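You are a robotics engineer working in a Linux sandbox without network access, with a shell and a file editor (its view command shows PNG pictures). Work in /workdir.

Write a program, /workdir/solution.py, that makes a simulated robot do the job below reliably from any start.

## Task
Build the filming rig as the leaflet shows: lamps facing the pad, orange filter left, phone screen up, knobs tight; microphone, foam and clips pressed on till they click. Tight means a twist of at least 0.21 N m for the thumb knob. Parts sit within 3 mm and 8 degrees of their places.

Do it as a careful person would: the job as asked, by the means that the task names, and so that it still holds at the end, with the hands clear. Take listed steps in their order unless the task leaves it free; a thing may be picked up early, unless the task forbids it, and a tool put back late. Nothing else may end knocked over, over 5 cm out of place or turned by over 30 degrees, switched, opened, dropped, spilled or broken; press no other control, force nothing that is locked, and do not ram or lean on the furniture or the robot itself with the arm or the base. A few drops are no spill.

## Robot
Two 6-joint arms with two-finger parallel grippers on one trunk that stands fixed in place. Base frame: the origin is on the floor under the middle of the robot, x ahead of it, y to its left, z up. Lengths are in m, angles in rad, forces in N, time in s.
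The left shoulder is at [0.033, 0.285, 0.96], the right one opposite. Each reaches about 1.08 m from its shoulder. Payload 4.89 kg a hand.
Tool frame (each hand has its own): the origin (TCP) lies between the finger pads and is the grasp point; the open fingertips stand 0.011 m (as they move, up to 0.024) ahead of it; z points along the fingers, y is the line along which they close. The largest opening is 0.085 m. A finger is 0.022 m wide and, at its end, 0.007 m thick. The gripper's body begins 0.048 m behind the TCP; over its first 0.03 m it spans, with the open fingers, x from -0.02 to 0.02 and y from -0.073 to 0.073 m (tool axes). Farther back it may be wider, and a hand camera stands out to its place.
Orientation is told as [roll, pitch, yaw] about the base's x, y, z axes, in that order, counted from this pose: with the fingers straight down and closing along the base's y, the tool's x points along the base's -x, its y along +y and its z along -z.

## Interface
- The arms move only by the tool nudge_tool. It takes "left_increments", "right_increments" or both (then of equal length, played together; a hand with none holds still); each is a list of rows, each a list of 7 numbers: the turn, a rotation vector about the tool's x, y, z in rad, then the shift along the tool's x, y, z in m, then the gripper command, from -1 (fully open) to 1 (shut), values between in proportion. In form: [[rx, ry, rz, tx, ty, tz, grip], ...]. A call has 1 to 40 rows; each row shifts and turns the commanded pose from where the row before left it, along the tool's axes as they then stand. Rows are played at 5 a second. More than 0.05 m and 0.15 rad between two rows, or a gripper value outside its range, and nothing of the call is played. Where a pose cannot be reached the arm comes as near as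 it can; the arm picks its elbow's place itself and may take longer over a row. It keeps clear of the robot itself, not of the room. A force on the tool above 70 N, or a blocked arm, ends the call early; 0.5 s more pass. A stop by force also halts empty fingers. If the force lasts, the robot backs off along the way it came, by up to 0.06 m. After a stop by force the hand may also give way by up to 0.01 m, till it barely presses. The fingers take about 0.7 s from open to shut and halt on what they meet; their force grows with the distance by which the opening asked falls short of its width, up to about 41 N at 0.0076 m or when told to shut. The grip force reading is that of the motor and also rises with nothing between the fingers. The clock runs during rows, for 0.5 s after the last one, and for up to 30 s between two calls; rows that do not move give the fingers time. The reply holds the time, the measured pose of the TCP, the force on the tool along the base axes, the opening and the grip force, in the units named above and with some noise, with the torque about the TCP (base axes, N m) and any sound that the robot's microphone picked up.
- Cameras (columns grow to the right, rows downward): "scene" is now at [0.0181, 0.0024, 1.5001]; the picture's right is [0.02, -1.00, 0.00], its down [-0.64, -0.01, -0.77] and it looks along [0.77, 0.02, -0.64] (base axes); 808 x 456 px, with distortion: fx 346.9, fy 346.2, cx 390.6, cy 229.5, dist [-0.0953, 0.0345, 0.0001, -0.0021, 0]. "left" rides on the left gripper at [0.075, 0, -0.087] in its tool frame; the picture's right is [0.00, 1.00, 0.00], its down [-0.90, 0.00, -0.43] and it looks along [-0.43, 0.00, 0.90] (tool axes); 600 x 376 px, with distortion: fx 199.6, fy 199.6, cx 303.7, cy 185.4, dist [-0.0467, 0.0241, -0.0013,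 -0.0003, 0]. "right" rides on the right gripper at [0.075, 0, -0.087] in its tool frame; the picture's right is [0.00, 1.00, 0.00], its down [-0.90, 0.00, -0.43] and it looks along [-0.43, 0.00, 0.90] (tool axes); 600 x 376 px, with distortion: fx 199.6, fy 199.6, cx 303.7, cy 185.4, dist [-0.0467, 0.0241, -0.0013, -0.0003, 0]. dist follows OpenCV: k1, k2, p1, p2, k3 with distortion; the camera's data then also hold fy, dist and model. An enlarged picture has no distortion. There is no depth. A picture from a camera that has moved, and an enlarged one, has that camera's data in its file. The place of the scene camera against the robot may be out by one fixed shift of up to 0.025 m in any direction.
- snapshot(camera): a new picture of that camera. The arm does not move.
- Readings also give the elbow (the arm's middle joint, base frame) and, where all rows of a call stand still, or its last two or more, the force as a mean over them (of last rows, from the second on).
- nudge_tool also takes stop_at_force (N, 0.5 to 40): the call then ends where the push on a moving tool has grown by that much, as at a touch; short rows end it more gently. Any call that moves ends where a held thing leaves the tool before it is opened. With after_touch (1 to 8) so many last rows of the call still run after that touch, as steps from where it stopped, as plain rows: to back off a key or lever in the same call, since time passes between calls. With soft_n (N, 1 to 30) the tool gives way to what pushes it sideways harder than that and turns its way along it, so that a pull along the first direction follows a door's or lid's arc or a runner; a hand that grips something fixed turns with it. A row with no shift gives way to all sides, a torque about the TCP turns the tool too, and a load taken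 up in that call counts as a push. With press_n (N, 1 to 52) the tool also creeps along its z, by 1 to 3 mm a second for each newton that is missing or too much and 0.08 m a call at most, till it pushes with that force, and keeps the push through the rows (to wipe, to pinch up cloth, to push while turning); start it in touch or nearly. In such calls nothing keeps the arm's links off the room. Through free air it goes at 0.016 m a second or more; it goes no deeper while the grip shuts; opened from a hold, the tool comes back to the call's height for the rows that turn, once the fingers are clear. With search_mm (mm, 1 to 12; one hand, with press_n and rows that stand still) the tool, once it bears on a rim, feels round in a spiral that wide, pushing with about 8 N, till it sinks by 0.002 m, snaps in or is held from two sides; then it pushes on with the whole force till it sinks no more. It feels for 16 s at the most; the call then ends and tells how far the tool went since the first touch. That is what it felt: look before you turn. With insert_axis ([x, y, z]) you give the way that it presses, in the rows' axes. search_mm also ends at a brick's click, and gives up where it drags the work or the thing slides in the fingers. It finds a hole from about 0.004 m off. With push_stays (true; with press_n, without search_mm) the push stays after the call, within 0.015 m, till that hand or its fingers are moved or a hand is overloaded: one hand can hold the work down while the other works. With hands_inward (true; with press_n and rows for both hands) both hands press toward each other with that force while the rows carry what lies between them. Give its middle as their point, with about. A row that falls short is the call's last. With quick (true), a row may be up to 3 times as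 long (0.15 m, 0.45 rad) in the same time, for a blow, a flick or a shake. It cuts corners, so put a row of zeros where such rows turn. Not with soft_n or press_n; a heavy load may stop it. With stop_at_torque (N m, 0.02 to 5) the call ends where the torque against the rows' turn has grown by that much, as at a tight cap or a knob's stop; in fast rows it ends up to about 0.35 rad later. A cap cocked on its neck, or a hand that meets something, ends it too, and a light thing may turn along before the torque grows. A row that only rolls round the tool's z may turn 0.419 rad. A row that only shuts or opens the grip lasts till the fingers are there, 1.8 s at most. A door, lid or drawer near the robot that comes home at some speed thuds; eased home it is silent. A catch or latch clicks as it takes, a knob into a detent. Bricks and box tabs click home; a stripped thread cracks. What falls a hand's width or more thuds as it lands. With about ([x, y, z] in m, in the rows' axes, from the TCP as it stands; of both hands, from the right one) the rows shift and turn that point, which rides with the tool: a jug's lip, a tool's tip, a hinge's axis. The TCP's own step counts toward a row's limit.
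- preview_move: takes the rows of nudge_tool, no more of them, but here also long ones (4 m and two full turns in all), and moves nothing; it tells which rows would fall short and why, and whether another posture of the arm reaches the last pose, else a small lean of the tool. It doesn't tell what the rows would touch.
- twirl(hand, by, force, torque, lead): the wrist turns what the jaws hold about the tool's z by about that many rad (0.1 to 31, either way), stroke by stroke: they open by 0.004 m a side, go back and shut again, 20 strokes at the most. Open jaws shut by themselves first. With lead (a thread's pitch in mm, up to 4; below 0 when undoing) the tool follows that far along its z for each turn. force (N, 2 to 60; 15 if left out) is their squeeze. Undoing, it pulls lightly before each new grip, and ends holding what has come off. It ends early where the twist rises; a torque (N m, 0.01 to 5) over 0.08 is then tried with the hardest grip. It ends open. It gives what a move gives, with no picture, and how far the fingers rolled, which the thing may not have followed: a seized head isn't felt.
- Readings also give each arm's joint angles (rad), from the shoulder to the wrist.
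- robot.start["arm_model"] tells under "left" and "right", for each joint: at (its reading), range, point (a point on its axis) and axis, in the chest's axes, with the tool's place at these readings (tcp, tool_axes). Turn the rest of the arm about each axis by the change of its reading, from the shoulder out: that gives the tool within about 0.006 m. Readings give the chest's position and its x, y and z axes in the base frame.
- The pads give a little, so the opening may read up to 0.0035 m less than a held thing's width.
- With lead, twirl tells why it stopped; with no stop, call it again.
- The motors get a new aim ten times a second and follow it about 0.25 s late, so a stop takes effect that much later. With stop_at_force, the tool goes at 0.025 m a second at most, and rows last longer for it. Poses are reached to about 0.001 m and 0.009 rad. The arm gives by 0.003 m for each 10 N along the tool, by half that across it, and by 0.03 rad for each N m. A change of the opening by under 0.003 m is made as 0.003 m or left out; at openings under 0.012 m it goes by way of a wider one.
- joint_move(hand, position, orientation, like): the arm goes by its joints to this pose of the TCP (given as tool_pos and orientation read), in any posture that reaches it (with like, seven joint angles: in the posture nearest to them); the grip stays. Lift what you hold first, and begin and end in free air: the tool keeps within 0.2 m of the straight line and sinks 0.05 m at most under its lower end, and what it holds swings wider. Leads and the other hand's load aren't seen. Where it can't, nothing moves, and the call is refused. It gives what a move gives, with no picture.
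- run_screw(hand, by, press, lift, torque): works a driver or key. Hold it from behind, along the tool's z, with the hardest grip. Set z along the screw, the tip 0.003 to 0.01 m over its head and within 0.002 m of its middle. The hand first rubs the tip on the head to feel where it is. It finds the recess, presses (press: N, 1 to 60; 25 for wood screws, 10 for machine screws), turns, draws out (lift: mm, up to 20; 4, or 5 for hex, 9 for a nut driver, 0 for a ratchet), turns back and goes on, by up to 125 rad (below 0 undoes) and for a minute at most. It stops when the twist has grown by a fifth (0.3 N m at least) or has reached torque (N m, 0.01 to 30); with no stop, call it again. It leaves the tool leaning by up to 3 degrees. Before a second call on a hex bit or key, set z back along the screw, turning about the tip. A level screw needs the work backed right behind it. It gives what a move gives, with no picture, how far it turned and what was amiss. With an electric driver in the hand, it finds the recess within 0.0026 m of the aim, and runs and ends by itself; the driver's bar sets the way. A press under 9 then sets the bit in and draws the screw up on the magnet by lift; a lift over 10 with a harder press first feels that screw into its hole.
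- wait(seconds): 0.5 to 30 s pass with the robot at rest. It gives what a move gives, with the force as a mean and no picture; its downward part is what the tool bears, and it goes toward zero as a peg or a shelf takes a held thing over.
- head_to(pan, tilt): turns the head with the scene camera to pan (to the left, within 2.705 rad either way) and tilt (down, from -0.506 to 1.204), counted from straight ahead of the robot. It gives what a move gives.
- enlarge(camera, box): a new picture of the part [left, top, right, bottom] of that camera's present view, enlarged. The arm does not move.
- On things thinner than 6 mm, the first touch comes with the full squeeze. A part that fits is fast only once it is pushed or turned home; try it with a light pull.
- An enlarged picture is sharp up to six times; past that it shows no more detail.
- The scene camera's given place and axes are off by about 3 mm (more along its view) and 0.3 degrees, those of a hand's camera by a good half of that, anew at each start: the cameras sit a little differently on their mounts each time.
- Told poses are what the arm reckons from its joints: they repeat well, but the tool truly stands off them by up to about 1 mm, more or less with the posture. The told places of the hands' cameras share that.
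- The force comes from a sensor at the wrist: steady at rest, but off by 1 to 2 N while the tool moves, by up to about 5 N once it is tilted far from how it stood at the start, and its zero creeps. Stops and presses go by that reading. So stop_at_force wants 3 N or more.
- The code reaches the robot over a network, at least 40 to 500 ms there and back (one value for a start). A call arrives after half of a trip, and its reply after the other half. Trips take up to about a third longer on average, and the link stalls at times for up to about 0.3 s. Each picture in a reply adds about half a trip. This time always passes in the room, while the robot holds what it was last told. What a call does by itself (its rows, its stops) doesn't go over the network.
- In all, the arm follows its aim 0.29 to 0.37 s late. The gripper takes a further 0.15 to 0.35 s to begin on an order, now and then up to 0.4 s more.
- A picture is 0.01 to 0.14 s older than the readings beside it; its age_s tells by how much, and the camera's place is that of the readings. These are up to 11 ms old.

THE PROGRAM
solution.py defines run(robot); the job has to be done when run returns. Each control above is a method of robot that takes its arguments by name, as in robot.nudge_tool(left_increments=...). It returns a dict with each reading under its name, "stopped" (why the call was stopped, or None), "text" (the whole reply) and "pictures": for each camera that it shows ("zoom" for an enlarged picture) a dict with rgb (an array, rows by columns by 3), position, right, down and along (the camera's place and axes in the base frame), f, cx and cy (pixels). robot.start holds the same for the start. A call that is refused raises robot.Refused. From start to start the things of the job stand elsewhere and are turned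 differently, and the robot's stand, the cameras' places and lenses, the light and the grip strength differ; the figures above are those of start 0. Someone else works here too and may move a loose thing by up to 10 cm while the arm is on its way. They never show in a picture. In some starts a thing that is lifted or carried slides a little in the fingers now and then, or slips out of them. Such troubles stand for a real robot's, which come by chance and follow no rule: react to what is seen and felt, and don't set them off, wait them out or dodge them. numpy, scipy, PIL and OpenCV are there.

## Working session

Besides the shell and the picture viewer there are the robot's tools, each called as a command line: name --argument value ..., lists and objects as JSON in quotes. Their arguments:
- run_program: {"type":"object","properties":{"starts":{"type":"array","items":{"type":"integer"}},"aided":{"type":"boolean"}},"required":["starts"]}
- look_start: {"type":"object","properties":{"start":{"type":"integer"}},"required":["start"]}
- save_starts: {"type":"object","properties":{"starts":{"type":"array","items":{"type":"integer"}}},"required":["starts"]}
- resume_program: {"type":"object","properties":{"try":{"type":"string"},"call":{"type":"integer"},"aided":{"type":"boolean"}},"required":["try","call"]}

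Start 0 reads:
time_s: 0.0
left_tool_pos: [0.5943, 0.177, 0.9866]
left_orientation: [-0.002, -0.002, -0.004]
left_ft_force: [0.0, 0.0, 0.0]
left_ft_torque: [0.0, 0.0, 0.0]
left_opening: 0.0852
left_grasp_force: 0.0
left_joint angles: [0.195, 0.253, 0.0, 1.693, 1.948, 1.569, 0.192]
left_elbow: [0.163, 0.3919, 1.3718]
right_tool_pos: [0.5807, -0.2798, 1.0843]
right_orientation: [0.0, 0.0, 0.0]
right_ft_force: [0.0, 0.0, 0.0]
right_ft_torque: [0.0, 0.0, 0.0]
right_opening: 0.0852
right_grasp_force: 0.1
right_joint angles: [0.012, 0.082, 0.0, 1.635, 1.717, 1.571, 0.012]
right_elbow: [0.094, -0.413, 1.3841]
chest position: [-0.0, 0.0, 0.96]
chest axes: [[1.0, -0.0004, 0.0], [0.0004, 1.0, 0.0], [0.0, 0.0, 1.0]]
head pan, tilt: [0.023, 0.698]
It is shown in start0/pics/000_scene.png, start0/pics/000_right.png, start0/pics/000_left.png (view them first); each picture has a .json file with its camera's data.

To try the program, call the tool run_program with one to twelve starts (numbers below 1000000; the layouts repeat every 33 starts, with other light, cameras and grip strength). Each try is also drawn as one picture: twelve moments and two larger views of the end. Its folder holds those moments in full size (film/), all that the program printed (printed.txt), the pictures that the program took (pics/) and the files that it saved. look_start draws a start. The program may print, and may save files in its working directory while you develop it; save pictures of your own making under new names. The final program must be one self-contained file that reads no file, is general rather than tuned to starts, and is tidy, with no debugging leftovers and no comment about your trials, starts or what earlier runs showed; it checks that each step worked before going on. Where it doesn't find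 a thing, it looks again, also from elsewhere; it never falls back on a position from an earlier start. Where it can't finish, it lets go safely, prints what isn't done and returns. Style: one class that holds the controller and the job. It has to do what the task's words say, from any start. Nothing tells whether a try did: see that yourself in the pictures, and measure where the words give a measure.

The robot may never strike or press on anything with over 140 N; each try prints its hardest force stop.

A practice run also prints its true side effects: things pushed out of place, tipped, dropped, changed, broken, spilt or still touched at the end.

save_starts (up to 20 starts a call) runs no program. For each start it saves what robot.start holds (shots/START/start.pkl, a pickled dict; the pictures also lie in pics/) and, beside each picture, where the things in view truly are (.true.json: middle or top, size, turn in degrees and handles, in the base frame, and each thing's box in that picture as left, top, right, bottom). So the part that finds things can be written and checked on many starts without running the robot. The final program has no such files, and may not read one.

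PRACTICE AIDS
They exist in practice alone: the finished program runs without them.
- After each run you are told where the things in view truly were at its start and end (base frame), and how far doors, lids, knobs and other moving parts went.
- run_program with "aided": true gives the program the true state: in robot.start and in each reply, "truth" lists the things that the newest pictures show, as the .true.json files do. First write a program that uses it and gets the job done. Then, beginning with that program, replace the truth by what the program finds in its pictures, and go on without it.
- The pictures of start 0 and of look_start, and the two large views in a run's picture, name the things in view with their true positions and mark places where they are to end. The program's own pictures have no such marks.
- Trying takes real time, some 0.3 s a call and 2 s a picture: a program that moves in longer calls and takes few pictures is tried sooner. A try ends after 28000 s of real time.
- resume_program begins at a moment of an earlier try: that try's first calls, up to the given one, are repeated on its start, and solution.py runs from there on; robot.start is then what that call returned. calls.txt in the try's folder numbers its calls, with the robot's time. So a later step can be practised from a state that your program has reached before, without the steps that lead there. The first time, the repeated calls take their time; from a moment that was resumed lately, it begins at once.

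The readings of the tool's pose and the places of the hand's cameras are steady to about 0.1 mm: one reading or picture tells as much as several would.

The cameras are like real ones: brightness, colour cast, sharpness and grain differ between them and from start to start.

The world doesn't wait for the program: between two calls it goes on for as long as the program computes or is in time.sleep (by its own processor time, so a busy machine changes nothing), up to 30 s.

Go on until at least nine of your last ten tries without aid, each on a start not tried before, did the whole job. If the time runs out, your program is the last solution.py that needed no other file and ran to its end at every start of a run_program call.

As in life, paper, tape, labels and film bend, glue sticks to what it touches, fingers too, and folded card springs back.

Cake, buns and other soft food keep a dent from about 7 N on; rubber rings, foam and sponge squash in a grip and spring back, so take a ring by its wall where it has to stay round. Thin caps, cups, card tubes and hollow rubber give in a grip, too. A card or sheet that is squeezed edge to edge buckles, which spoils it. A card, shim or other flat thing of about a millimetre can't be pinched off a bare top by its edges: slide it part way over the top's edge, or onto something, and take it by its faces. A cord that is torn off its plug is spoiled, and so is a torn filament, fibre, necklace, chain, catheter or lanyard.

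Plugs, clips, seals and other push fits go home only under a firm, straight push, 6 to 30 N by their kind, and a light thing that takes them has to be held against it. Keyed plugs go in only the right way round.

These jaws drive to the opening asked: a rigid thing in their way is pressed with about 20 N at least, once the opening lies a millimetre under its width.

```bash
cd /workdir; ls -laR . | head -100; nproc; free -g; python3 -c "import sys; print(sys.version)"; pip list 2>/dev/null
```

```text
.:
total 16
drwxr-xr-x  4 agent agent 4096 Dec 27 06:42 .
drwxr-xr-x 22 root  root  4096 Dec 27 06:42 ..
drwxr-xr-x  2 agent agent 4096 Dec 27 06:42 pics
drwxr-xr-x  3 agent agent 4096 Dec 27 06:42 start0

./pics:
total 8
drwxr-xr-x 2 agent agent 4096 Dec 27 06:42 .
drwxr-xr-x 4 agent agent 4096 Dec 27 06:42 ..

./start0:
total 12
drwxr-xr-x 3 agent agent 4096 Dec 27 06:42 .
drwxr-xr-x 4 agent agent 4096 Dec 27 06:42 ..
drwxr-xr-x 2 agent agent 4096 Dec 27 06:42 pics

./start0/pics:
total 1216
drwxr-xr-x 2 agent agent   4096 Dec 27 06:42 .
drwxr-xr-x 3 agent agent   4096 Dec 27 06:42 ..
-rw-r--r-- 1 agent agent    275 Jan  1  1970 000_left.json
-rw-r--r-- 1 agent agent 375317 Jan  1  1970 000_left.png
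-rw-r--r-- 1 agent agent    278 Jan  1  1970 000_right.json
-rw-r--r-- 1 agent agent 338775 Jan  1  1970 000_right.png
-rw-r--r-- 1 agent agent    276 Jan  1  1970 000_scene.json
-rw-r--r-- 1 agent agent 504782 Jan  1  1970 000_scene.png
2
               total        used        free      shared  buff/cache   available
Mem:               3           0           3           0           0           3
Swap:              0           0           0
3.13.15 (main, Aug  5 2026, 12:25:43) [GCC 15.3.0]
```

View /workdir/start0/pics/000_scene.png

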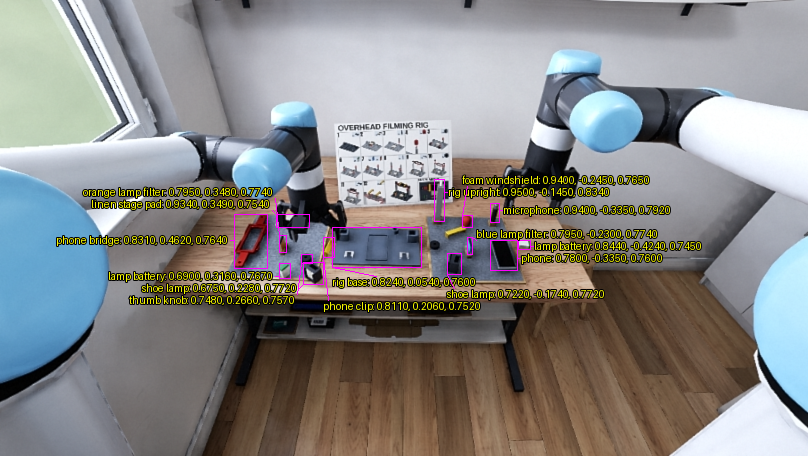

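View /workdir/start0/pics/000_right.png

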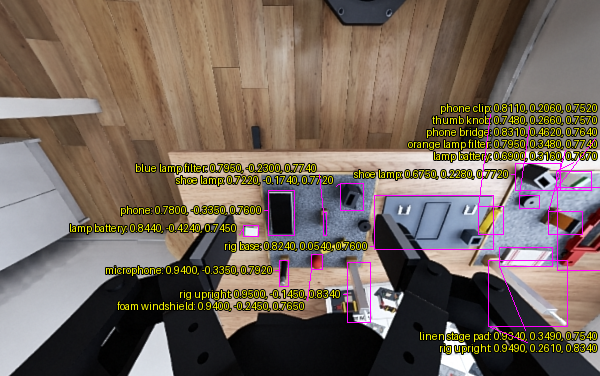

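View /workdir/start0/pics/000_left.png

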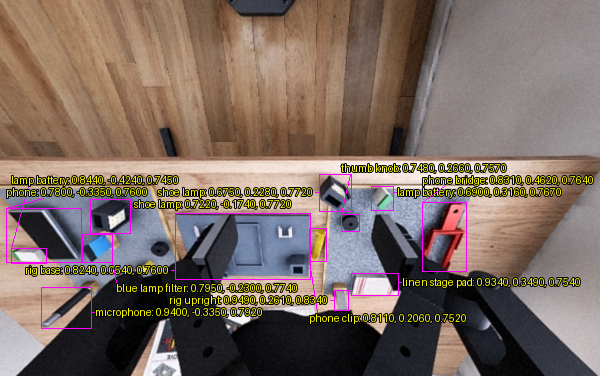

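save_starts --starts '[0,1,2,3,4,5,6,7,8,9,10,11,12,13,14,15,16,17,18,19]'

```text
shots/0: start.pkl, pics/000_scene.true.json, pics/000_right.true.json, pics/000_left.true.json
shots/1: start.pkl, pics/000_scene.true.json, pics/000_right.true.json, pics/000_left.true.json
shots/2: start.pkl, pics/000_scene.true.json, pics/000_right.true.json, pics/000_left.true.json
shots/3: start.pkl, pics/000_scene.true.json, pics/000_right.true.json, pics/000_left.true.json
shots/4: start.pkl, pics/000_scene.true.json, pics/000_right.true.json, pics/000_left.true.json
shots/5: start.pkl, pics/000_scene.true.json, pics/000_right.true.json, pics/000_left.true.json
shots/6: start.pkl, pics/000_scene.true.json, pics/000_right.true.json, pics/000_left.true.json
shots/7: start.pkl, pics/000_scene.true.json, pics/000_right.true.json, pics/000_left.true.json
shots/8: start.pkl, pics/000_scene.true.json, pics/000_right.true.json, pics/000_left.true.json
shots/9: start.pkl, pics/000_scene.true.json, pics/000_right.true.json, pics/000_left.true.json
shots/10: start.pkl, pics/000_scene.true.json, pics/000_right.true.json, pics/000_left.true.json
shots/11: start.pkl, pics/000_scene.true.json, pics/000_right.true.json, pics/000_left.true.json
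shots/12: start.pkl, pics/000_scene.true.json, pics/000_right.true.json, pics/000_left.true.json
shots/13: start.pkl, pics/000_scene.true.json, pics/000_right.true.json, pics/000_left.true.json
shots/14: start.pkl, pics/000_scene.true.json, pics/000_right.true.json, pics/000_left.true.json
shots/15: start.pkl, pics/000_scene.true.json, pics/000_right.true.json, pics/000_left.true.json
shots/16: start.pkl, pics/000_scene.true.json, pics/000_right.true.json, pics/000_left.true.json
shots/17: start.pkl, pics/000_scene.true.json, pics/000_right.true.json, pics/000_left.true.json
shots/18: start.pkl, pics/000_scene.true.json, pics/000_right.true.json, pics/000_left.true.json
shots/19: start.pkl, pics/000_scene.true.json, pics/000_right.true.json, pics/000_left.true.json
```

```bash
cd /workdir; cat start0/pics/*.json; python3 -c "
import numpy, scipy, cv2, PIL; print(numpy.__version__, scipy.__version__, cv2.__version__, PIL.__version__)"; python3 -m pip list 2>/dev/null; ls /usr/bin | wc -l; which gcc g++
```

```text
{"position": [0.5191, 0.1782, 1.073], "right": [0.0021, 1.0, -0.0023], "down": [0.9025, -0.0009, 0.4306], "along": [0.4306, -0.003, -0.9025], "f": 199.6, "cx": 303.7, "cy": 185.4, "fy": 199.6, "dist": [-0.0467, 0.0241, -0.0013, -0.0003, 0], "model": "radial", "age_s": 0.107}{"position": [0.5048, -0.2788, 1.1714], "right": [-0.0006, 1.0, -0.0004], "down": [0.9032, 0.0006, 0.4293], "along": [0.4293, -0.0001, -0.9032], "f": 199.6, "cx": 303.7, "cy": 185.4, "fy": 199.6, "dist": [-0.0467, 0.0241, -0.0013, -0.0003, 0], "model": "radial", "age_s": 0.122}{"position": [0.0181, 0.0024, 1.5001], "right": [0.0231, -0.9997, 0.0], "down": [-0.643, -0.0149, -0.7657], "along": [0.7655, 0.0177, -0.6432], "f": 346.9, "cx": 390.6, "cy": 229.5, "fy": 346.2, "dist": [-0.0953, 0.0345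, 0.0001, -0.0021, 0], "model": "radial", "age_s": 0.108}2.3.5 1.16.1 4.12.0 12.3.0
1which: no gcc in (/usr/local/sbin:/usr/local/bin:/usr/sbin:/usr/bin:/sbin:/bin)
which: no g++ in (/usr/local/sbin:/usr/local/bin:/usr/sbin:/usr/bin:/sbin:/bin)
```

```bash
cd /workdir; ls shots/0 shots/0/pics; cat shots/0/pics/000_scene.true.json; echo; python3 -c "
import pickle
s=pickle.load(open('shots/0/start.pkl','rb'))
for k,v in s.items():
    if k=='pictures':
        for c,p in v.items():
            print(c,{a:(b.shape if a=='rgb' else b) for a,b in p.items()})
    else: print(k,repr(v))
"
```

```text
shots/0:
pics
start.pkl

shots/0/pics:
000_left.json
000_left.png
000_left.true.json
000_right.json
000_right.png
000_right.true.json
000_scene.json
000_scene.png
000_scene.true.json
{"time_s": 0.0, "things": [{"name": "rig base", "centre": [0.824, 0.054, 0.76], "size": [0.27, 0.17, 0.04], "yaw": -90.0, "tilt": 0, "foot_top_z": [0.74, 0.78], "box": [332, 227, 421, 267]}, {"name": "linen stage pad", "centre": [0.934, 0.349, 0.754], "size": [0.058, 0.11, 0.013], "yaw": -3.0, "tilt": 0, "foot_top_z": [0.748, 0.761], "box": [276, 214, 309, 227]}, {"name": "shoe lamp", "centre": [0.675, 0.228, 0.772], "size": [0.032, 0.04, 0.049], "yaw": 144.0, "tilt": 0, "foot_top_z": [0.748, 0.797], "box": [303, 262, 323, 284]}, {"name": "lamp battery", "centre": [0.69, 0.316, 0.767], "size": [0.011, 0.027, 0.038], "yaw": 59.0, "tilt": 0, "foot_top_z": [0.748, 0.786], "box": [279, 263, 290, 278]}, {"name": "orange lamp filter", "centre": [0.795, 0.348, 0.774], "size": [0.003, 0.035, 0.052], "yaw": -91.0, "tilt": 0, "foot_top_z": [0.748, 0.8], "box": [279, 235, 286, 252]}, {"name": "rig upright", "centre": [0.949, 0.261, 0.834], "size": [0.02, 0.02, 0.172], "yaw": -91.0, "tilt": 0, "foot_top_z": [0.748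, 0.92]}, {"name": "shoe lamp", "centre": [0.722, -0.174, 0.772], "size": [0.032, 0.04, 0.049], "yaw": 73.0, "tilt": 0, "foot_top_z": [0.748, 0.797], "box": [447, 253, 461, 274]}, {"name": "lamp battery", "centre": [0.844, -0.424, 0.745], "size": [0.011, 0.027, 0.038], "yaw": 82.0, "tilt": 90, "foot_top_z": [0.74, 0.751], "box": [518, 240, 530, 249]}, {"name": "blue lamp filter", "centre": [0.795, -0.23, 0.774], "size": [0.003, 0.035, 0.052], "yaw": -90.0, "tilt": 0, "foot_top_z": [0.748, 0.8], "box": [467, 237, 472, 254]}, {"name": "rig upright", "centre": [0.95, -0.145, 0.834], "size": [0.02, 0.02, 0.172], "yaw": -90.0, "tilt": 0, "foot_top_z": [0.748, 0.92], "box": [434, 179, 444, 221]}, {"name": "phone bridge", "centre": [0.831, 0.462, 0.764], "size": [0.249, 0.072, 0.013], "yaw": -1.0, "tilt": 0, "foot_top_z": [0.758, 0.771], "box": [234, 214, 267, 268]}, {"name": "phone", "centre": [0.78, -0.335, 0.76], "size": [0.125, 0.056, 0.009], "yaw": 0.0, "tilt": 0, "foot_top_z": [0.756, 0.765], "box": [490, 240, 517, 270]}, {"name": "microphone", "centre": [0.94, -0.335, 0.792], "size": [0.018, 0.018, 0.088], "yaw": -90.0, "tilt": 0, "foot_top_z": [0.748, 0.836], "box": [490, 203, 499, 222]}, {"name": "foam windshield", "centre": [0.94, -0.245, 0.765], "size": [0.03, 0.03, 0.034], "yaw": -90.0, "tilt": 0, "foot_top_z": [0.748, 0.782], "box": [462, 215, 472, 227]}, {"name": "thumb knob", "centre": [0.748, 0.266, 0.757], "size": [0.032, 0.032, 0.019], "yaw": -173.0, "tilt": 0, "foot_top_z": [0.748, 0.767], "box": [301, 254, 312, 263]}, {"name": "phone clip", "centre": [0.811, 0.206, 0.752], "size": [0.016, 0.071, 0.018], "yaw": 79.0, "tilt": 148, "foot_top_z": [0.74, 0.764], "box": [323, 237, 334, 257]}]}
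stopped None
text 'time_s: 0.0\nleft_tool_pos: [0.5943, 0.177, 0.9866]\nleft_orientation: [-0.002, -0.002, -0.004]\nleft_ft_force: [0.0, 0.0, 0.0]\nleft_ft_torque: [0.0, 0.0, 0.0]\nleft_opening: 0.0852\nleft_grasp_force: 0.0\nleft_joint angles: [0.195, 0.253, 0.0, 1.693, 1.948, 1.569, 0.192]\nleft_elbow: [0.163, 0.3919, 1.3718]\nright_tool_pos: [0.5807, -0.2798, 1.0843]\nright_orientation: [0.0, 0.0, 0.0]\nright_ft_force: [0.0, 0.0, 0.0]\nright_ft_torque: [0.0, 0.0, 0.0]\nright_opening: 0.0852\nright_grasp_force: 0.1\nright_joint angles: [0.012, 0.082, 0.0, 1.635, 1.717, 1.571, 0.012]\nright_elbow: [0.094, -0.413, 1.3841]\nchest position: [-0.0, 0.0, 0.96]\nchest axes: [[1.0, -0.0004, 0.0], [0.0004, 1.0, 0.0], [0.0, 0.0, 1.0]]\nhead pan, tilt: [0.023, 0.698]'
time_s 0.0
left_tool_pos [0.5943, 0.177, 0.9866]
left_orientation [-0.002, -0.002, -0.004]
left_ft_force [0.0, 0.0, 0.0]
left_ft_torque [0.0, 0.0, 0.0]
left_opening 0.0852
left_grasp_force 0.0
left_joint angles [0.195, 0.253, 0.0, 1.693, 1.948, 1.569, 0.192]
left_elbow [0.163, 0.3919, 1.3718]
right_tool_pos [0.5807, -0.2798, 1.0843]
right_orientation [0.0, 0.0, 0.0]
right_ft_force [0.0, 0.0, 0.0]
right_ft_torque [0.0, 0.0, 0.0]
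right_opening 0.0852
right_grasp_force 0.1
right_joint angles [0.012, 0.082, 0.0, 1.635, 1.717, 1.571, 0.012]
right_elbow [0.094, -0.413, 1.3841]
chest position [-0.0, 0.0, 0.96]
chest axes [[1.0, -0.0004, 0.0], [0.0004, 1.0, 0.0], [0.0, 0.0, 1.0]]
head pan, tilt [0.023, 0.698]
scene {'position': array([0.0181, 0.0024, 1.5001]), 'right': array([ 0.0231, -0.9997,  0.    ]), 'down': array([-0.643 , -0.0149, -0.7657]), 'along': array([ 0.7655,  0.0177, -0.6432]), 'f': 346.9, 'cx': 390.6, 'cy': 229.5, 'fy': 346.2, 'dist': array([-0.0953,  0.0345,  0.0001, -0.0021,  0.    ]), 'model': 'radial', 'age_s': 0.108, 'rgb': (456, 808, 3)}
right {'position': array([ 0.5048, -0.2788,  1.1714]), 'right': array([-6.e-04,  1.e+00, -4.e-04]), 'down': array([9.032e-01, 6.000e-04, 4.293e-01]), 'along': array([ 4.293e-01, -1.000e-04, -9.032e-01]), 'f': 199.6, 'cx': 303.7, 'cy': 185.4, 'fy': 199.6, 'dist': array([-0.0467,  0.0241, -0.0013, -0.0003,  0.    ]), 'model': 'radial', 'age_s': 0.122, 'rgb': (376, 600, 3)}
left {'position': array([0.5191, 0.1782, 1.073 ]), 'right': array([ 0.0021,  1.    , -0.0023]), 'down': array([ 9.025e-01, -9.000e-04,  4.306e-01]), 'along': array([ 0.4306, -0.003 , -0.9025]), 'f': 199.6, 'cx': 303.7, 'cy': 185.4, 'fy': 199.6, 'dist': array([-0.0467,  0.0241, -0.0013, -0.0003,  0.    ]), 'model': 'radial', 'age_s': 0.107, 'rgb': (376, 600, 3)}
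arm_model {'left': {'at': [0.1953, 0.25237, 0.0, 1.69279, 1.94709, 1.56888, 0.19251], 'range': [[-2.96706, 2.96706], [-1.65806, 1.95477], [0.0, 0.0], [0.03491, 2.86234], [-1.15192, 4.76475], [-2.96706, 2.96706], [-3.05433, 3.05433]], 'point': [[0.06, 0.42, 0.0], [0.0332, 0.2846, 0.0], [0.0332, 0.2846, 0.0], [0.1627, 0.3925, 0.4115], [0.5207, 0.3218, 0.2682], [0.496, 0.1972, 0.2682], [0.5943, 0.1776, 0.1684]], 'axis': [[0.0, 0.0, -1.0], [0.194, 0.981, 0.0], [0.0, 0.0, 0.0], [0.194, 0.981, 0.0], [-0.194, -0.981, 0.0], [0.981, -0.194, 0.0019], [-0.0015, 0.0022, 1.0]], 'slides': [False, False, False, False, False, False, False], 'tcp': [0.5945, 0.1772, 0.0264], 'tool_axes': [[-1.0, 0.0028, -0.0015], [0.0028, 1.0, -0.0022], [0.0015, -0.0022, -1.0]]}, 'right': {'at': [0.01239, 0.08168, 0.0, 1.63555, 1.71775, 1.57132, 0.01239], 'range': [[-2.96706, 2.96706], [-1.65806, 1.95477], [0.0, 0.0], [0.03491, 2.86234], [-1.15192, 4.76475], [-2.96706, 2.96706], [-3.05433, 3.05433]], 'point': [[0.06, -0.42, 0.0], [0.0583, -0.282, 0.0], [0.0583, -0.282, 0.0], [0.0946, -0.4126, 0.4236], [0.4824, -0.4078, 0.3663], [0.4808, -0.2808, 0.3663], [0.5808, -0.2796, 0.2664]], 'axis': [[0.0, 0.0, 1.0], [-0.0123, 0.9999, 0.0], [0.0, 0.0, 0.0], [-0.0123, 0.9999, 0.0], [0.0123, -0.9999, 0.0], [-0.9999, -0.0123, -0.0004], [0.0004, -0.0005, -1.0]], 'slides': [False, False, False, False, False, False, False], 'tcp': [0.5809, -0.2797, 0.1243], 'tool_axes': [[-1.0, 0.0, -0.0004], [0.0, 1.0, -0.0005], [0.0004, -0.0005, -1.0]]}}
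```

save_starts --starts '[20,21,22,23,24,25,26,27,28,29,30,31,32]'

```text
shots/20: start.pkl, pics/000_scene.true.json, pics/000_right.true.json, pics/000_left.true.json
shots/21: start.pkl, pics/000_scene.true.json, pics/000_right.true.json, pics/000_left.true.json
shots/22: start.pkl, pics/000_scene.true.json, pics/000_right.true.json, pics/000_left.true.json
shots/23: start.pkl, pics/000_scene.true.json, pics/000_right.true.json, pics/000_left.true.json
shots/24: start.pkl, pics/000_scene.true.json, pics/000_right.true.json, pics/000_left.true.json
shots/25: start.pkl, pics/000_scene.true.json, pics/000_right.true.json, pics/000_left.true.json
shots/26: start.pkl, pics/000_scene.true.json, pics/000_right.true.json, pics/000_left.true.json
shots/27: start.pkl, pics/000_scene.true.json, pics/000_right.true.json, pics/000_left.true.json
shots/28: start.pkl, pics/000_scene.true.json, pics/000_right.true.json, pics/000_left.true.json
shots/29: start.pkl, pics/000_scene.true.json, pics/000_right.true.json, pics/000_left.true.json
shots/30: start.pkl, pics/000_scene.true.json, pics/000_right.true.json, pics/000_left.true.json
shots/31: start.pkl, pics/000_scene.true.json, pics/000_right.true.json, pics/000_left.true.json
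shots/32: start.pkl, pics/000_scene.true.json, pics/000_right.true.json, pics/000_left.true.json
```

```bash
cd /workdir; cat > solution.py <<'EOF'
import numpy as np
def run(robot):
    r = robot.enlarge(camera="scene", box=[325,115,461,210])
    print(r['text'])
    print({k:(v if k!='rgb' else v.shape) for k,v in r['pictures']['zoom'].items()})
    # raise hands
    r = robot.joint_move(hand="left", position=[0.55,0.45,1.15], orientation=[0,0,0])
    print(r['text'])
    r = robot.joint_move(hand="right", position=[0.55,-0.45,1.15], orientation=[0,0,0])
    r = robot.snapshot(camera="scene")
    r = robot.enlarge(camera="scene", box=[225,170,360,290])
    r = robot.enlarge(camera="scene", box=[320,200,440,290])
    r = robot.enlarge(camera="scene", box=[410,170,545,290])
    r = robot.joint_move(hand="right", position=[0.85,-0.0,1.0], orientation=[0,-0.8,0])
    print(r['text'])
    r = robot.snapshot(camera="right")
    r = robot.nudge_tool(right_increments=[[0,0,0,0,0,0,-1]])
    print(r['text'], list(r['pictures'].keys()))
EOF
```

```text
(no output)
```

run_program --starts '[0]'

```text
start 0: the program ran to its end; ended at 8 s after 10 calls; force stops 0; side effects: none; picture: runs/003_start0/film.png
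truly, at the start (base frame, m): rig base middle [0.824, 0.054, 0.76], turned -90.0 degrees; linen stage pad middle [0.934, 0.349, 0.754], turned -3.0 degrees; shoe lamp middle [0.675, 0.228, 0.772], turned 144.0 degrees; lamp battery middle [0.69, 0.316, 0.767], turned 59.0 degrees; orange lamp filter middle [0.795, 0.348, 0.774], turned -91.0 degrees; rig upright middle [0.949, 0.261, 0.834], turned -91.0 degrees; shoe lamp middle [0.722, -0.174, 0.772], turned 73.0 degrees; lamp battery middle [0.844, -0.424, 0.745], turned 82.0 degrees; blue lamp filter middle [0.795, -0.23, 0.774], turned -90.0 degrees; rig upright middle [0.95, -0.145, 0.834], turned -90.0 degrees; phone bridge middle [0.831, 0.462, 0.764], turned -1.0 degrees; phone middle [0.78, -0.335, 0.76], turned 0.0 degrees; microphone middle [0.94, -0.335, 0.792], turned -90.0 degrees; foam windshield middle [0.94, -0.245, 0.765], turned -90.0 degrees; thumb knob middle [0.748, 0.266, 0.757], turned -173.0 degrees; phone clip middle [0.811, 0.206, 0.752], turned 79.0 degrees
truly, at the end (base frame, m): rig base middle [0.824, 0.054, 0.76], turned -90.0 degrees; linen stage pad middle [0.934, 0.349, 0.754], turned -3.0 degrees; shoe lamp middle [0.675, 0.228, 0.772], turned 144.0 degrees; lamp battery middle [0.69, 0.316, 0.767], turned 59.0 degrees; orange lamp filter middle [0.795, 0.348, 0.774], turned -91.0 degrees; rig upright middle [0.949, 0.261, 0.834], turned -91.0 degrees; shoe lamp middle [0.722, -0.174, 0.772], turned 73.0 degrees; lamp battery middle [0.844, -0.424, 0.745], turned 82.0 degrees; blue lamp filter middle [0.795, -0.23, 0.774], turned -90.0 degrees; rig upright middle [0.95, -0.145, 0.834], turned -90.0 degrees; phone bridge middle [0.831, 0.462, 0.764], turned -1.0 degrees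; phone middle [0.78, -0.335, 0.76], turned 0.0 degrees; microphone middle [0.94, -0.335, 0.792], turned -90.0 degrees; foam windshield middle [0.94, -0.245, 0.765], turned -90.0 degrees; thumb knob middle [0.748, 0.266, 0.757], turned -173.0 degrees; phone clip middle [0.811, 0.206, 0.752], turned 79.0 degrees
'along': array([ 0.7655,  0.018 , -0.6432]), 'f': 1629.7, 'cx': 391.7, 'cy': 546.9, 'age_s': 0.122, 'rgb': (455, 808, 3)}
time_s: 1.6
left_tool_pos: [0.5499, 0.4501, 1.1497]
left_orientation: [-0.005, -0.007, -0.002]
left_ft_force: [-0.3, -0.2, -0.2]
left_ft_torque: [0.04, -0.02, 0.0]
left_opening: 0.0852
left_grasp_force: 0.0
left_joint angles: [-0.34, -0.051, 0.0, 1.604, 1.557, 1.564, -0.344]
left_elbow: [0.0419, 0.4061, 1.384]
right_tool_pos: [0.5811, -0.2791, 1.0843]
right_orientation: [0.0, 0.0, 0.0]
right_ft_force: [-0.1, 0.2, 0.2]
right_ft_torque: [-0.04, 0.0, -0.01]
right_opening: 0.0852
right_grasp_force: 0.2
right_joint angles: [0.012, 0.082, 0.0, 1.635, 1.717, 1.571, 0.012]
right_elbow: [0.095, -0.412, 1.3842]
chest position: [-0.0001, 0.0001, 0.96]
chest axes: [[1.0, 0.0003, 0.0], [-0.0003, 1.0, 0.0], [0.0, 0.0, 1.0]]
head pan, tilt: [0.023, 0.698]
time_s: 7.1
left_tool_pos: [0.55, 0.4505, 1.15]
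left_orientation: [-0.002, -0.002, -0.003]
left_ft_force: [-0.3, 0.2, -0.1]
left_ft_torque: [-0.03, -0.04, 0.01]
left_opening: 0.0852
left_grasp_force: 0.1
left_joint angles: [-0.34, -0.047, 0.0, 1.6, 1.553, 1.569, -0.342]
left_elbow: [0.043, 0.4069, 1.3851]
right_tool_pos: [0.8504, 0.0002, 0.9996]
right_orientation: [-0.003, -0.801, 0.005]
right_ft_force: [-0.8, -0.1, 1.6]
right_ft_torque: [0.01, 0.05, -0.05]
right_opening: 0.0852
right_grasp_force: 0.1
right_joint angles: [0.417, 0.792, 0.0, 1.196, 2.744, 1.866, 0.297]
right_elbow: [0.334, -0.2909, 1.2581]
chest position: [-0.0, 0.0, 0.96]
chest axes: [[1.0, 0.0, 0.0], [0.0, 1.0, 0.0], [0.0, 0.0, 1.0]]
head pan, tilt: [0.023, 0.698]
time_s: 8.1
left_tool_pos: [0.55, 0.4504, 1.15]
left_orientation: [-0.002, -0.002, -0.003]
left_ft_force: [-0.3, 0.2, 0.1]
left_mean force: [-0.27, 0.25, -0.01]
left_ft_torque: [-0.03, -0.03, 0.01]
left_opening: 0.0852
left_grasp_force: 0.0
left_joint angles: [-0.339, -0.047, 0.0, 1.6, 1.553, 1.569, -0.342]
left_elbow: [0.043, 0.4069, 1.3851]
right_tool_pos: [0.8504, 0.0001, 0.9996]
right_orientation: [-0.003, -0.801, 0.005]
right_ft_force: [-0.9, 0.0, 1.4]
right_mean force: [-0.72, -0.04, 1.44]
right_ft_torque: [0.0, 0.03, -0.07]
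right_opening: 0.0852
right_grasp_force: 0.0
right_joint angles: [0.417, 0.792, 0.0, 1.196, 2.742, 1.866, 0.297]
right_elbow: [0.334, -0.2909, 1.2581]
right joints allow a turn about the tool's z of: [2.618, -3.316]
chest position: [-0.0, 0.0, 0.96]
chest axes: [[1.0, 0.0, 0.0], [0.0, 1.0, 0.0], [0.0, 0.0, 1.0]]
head pan, tilt: [0.023, 0.698] []
```

```bash
cd /workdir; ls -R runs/003_start0; cat runs/003_start0/calls.txt; head -c 2500 runs/003_start0/printed.txt
```

```text
runs/003_start0:
calls.txt
film
film.png
pics
printed.txt
solution.py

runs/003_start0/film:
00_0s.png
01_0s.png
02_0s.png
03_4s.png
04_4s.png
05_4s.png
06_4s.png
07_4s.png
08_4s.png
09_8s.png
10_8s.png
11_8s.png

runs/003_start0/pics:
000_left.json
000_left.png
000_right.json
000_right.png
000_scene.json
000_scene.png
001_zoom.json
001_zoom.png
004_scene.json
004_scene.png
005_zoom.json
005_zoom.png
006_zoom.json
006_zoom.png
007_zoom.json
007_zoom.png
009_right.json
009_right.png
1 0.1 s enlarge
2 1.6 s joint_move
3 3.6 s joint_move
4 3.7 s snapshot
5 3.8 s enlarge
6 3.9 s enlarge
7 4.1 s enlarge
8 7.1 s joint_move
9 7.2 s snapshot
10 8.1 s nudge_tool
4.70 times; it has an f, cx and cy of its own
{'position': array([0.0181, 0.0024, 1.5001]), 'right': array([ 0.0235, -0.9997,  0.    ]), 'down': array([-0.643 , -0.0151, -0.7657]), 'along': array([ 0.7655,  0.018 , -0.6432]), 'f': 1629.7, 'cx': 391.7, 'cy': 546.9, 'age_s': 0.122, 'rgb': (455, 808, 3)}
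time_s: 1.6
left_tool_pos: [0.5499, 0.4501, 1.1497]
left_orientation: [-0.005, -0.007, -0.002]
left_ft_force: [-0.3, -0.2, -0.2]
left_ft_torque: [0.04, -0.02, 0.0]
left_opening: 0.0852
left_grasp_force: 0.0
left_joint angles: [-0.34, -0.051, 0.0, 1.604, 1.557, 1.564, -0.344]
left_elbow: [0.0419, 0.4061, 1.384]
right_tool_pos: [0.5811, -0.2791, 1.0843]
right_orientation: [0.0, 0.0, 0.0]
right_ft_force: [-0.1, 0.2, 0.2]
right_ft_torque: [-0.04, 0.0, -0.01]
right_opening: 0.0852
right_grasp_force: 0.2
right_joint angles: [0.012, 0.082, 0.0, 1.635, 1.717, 1.571, 0.012]
right_elbow: [0.095, -0.412, 1.3842]
chest position: [-0.0001, 0.0001, 0.96]
chest axes: [[1.0, 0.0003, 0.0], [-0.0003, 1.0, 0.0], [0.0, 0.0, 1.0]]
head pan, tilt: [0.023, 0.698]
time_s: 7.1
left_tool_pos: [0.55, 0.4505, 1.15]
left_orientation: [-0.002, -0.002, -0.003]
left_ft_force: [-0.3, 0.2, -0.1]
left_ft_torque: [-0.03, -0.04, 0.01]
left_opening: 0.0852
left_grasp_force: 0.1
left_joint angles: [-0.34, -0.047, 0.0, 1.6, 1.553, 1.569, -0.342]
left_elbow: [0.043, 0.4069, 1.3851]
right_tool_pos: [0.8504, 0.0002, 0.9996]
right_orientation: [-0.003, -0.801, 0.005]
right_ft_force: [-0.8, -0.1, 1.6]
right_ft_torque: [0.01, 0.05, -0.05]
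right_opening: 0.0852
right_grasp_force: 0.1
right_joint angles: [0.417, 0.792, 0.0, 1.196, 2.744, 1.866, 0.297]
right_elbow: [0.334, -0.2909, 1.2581]
chest position: [-0.0, 0.0, 0.96]
chest axes: [[1.0, 0.0, 0.0], [0.0, 1.0, 0.0], [0.0, 0.0, 1.0]]
head pan, tilt: [0.023, 0.698]
time_s: 8.1
left_tool_pos: [0.55, 0.4504, 1.15]
left_orientation: [-0.002, -0.002, -0.003]
left_ft_force: [-0.3, 0.2, 0.1]
left_mean force: [-0.27, 0.25, -0.01]
left_ft_torque: [-0.03, -0.03, 0.01]
left_opening: 0.0852
left_grasp_force: 0.0
left_joint angles: [-0.339, -0.047, 0.0, 1.6, 1.553, 1.569, -0.342]
left_elbow: [0.043, 0.4069, 1.3851]
right_tool_pos: [0.8504, 0.0001, 0.9996]
right_orientation: [-0.003, -0.801, 0.005]
right_ft_force: [-0.9, 0.0, 1.4]
right_mean force: [-0.72, -0.04, 1.44]
right_ft_torque: [0.0, 0.03, -0.07]
right_opening: 0.0852
right_grasp_force: 0.0
right_joint angles: [0.417, 0.792, 0.0, 1.196, 2.742, 1.866, 0.297]
right_elbow: [0.334, -0.2909, 1.2581]
right joints all
```

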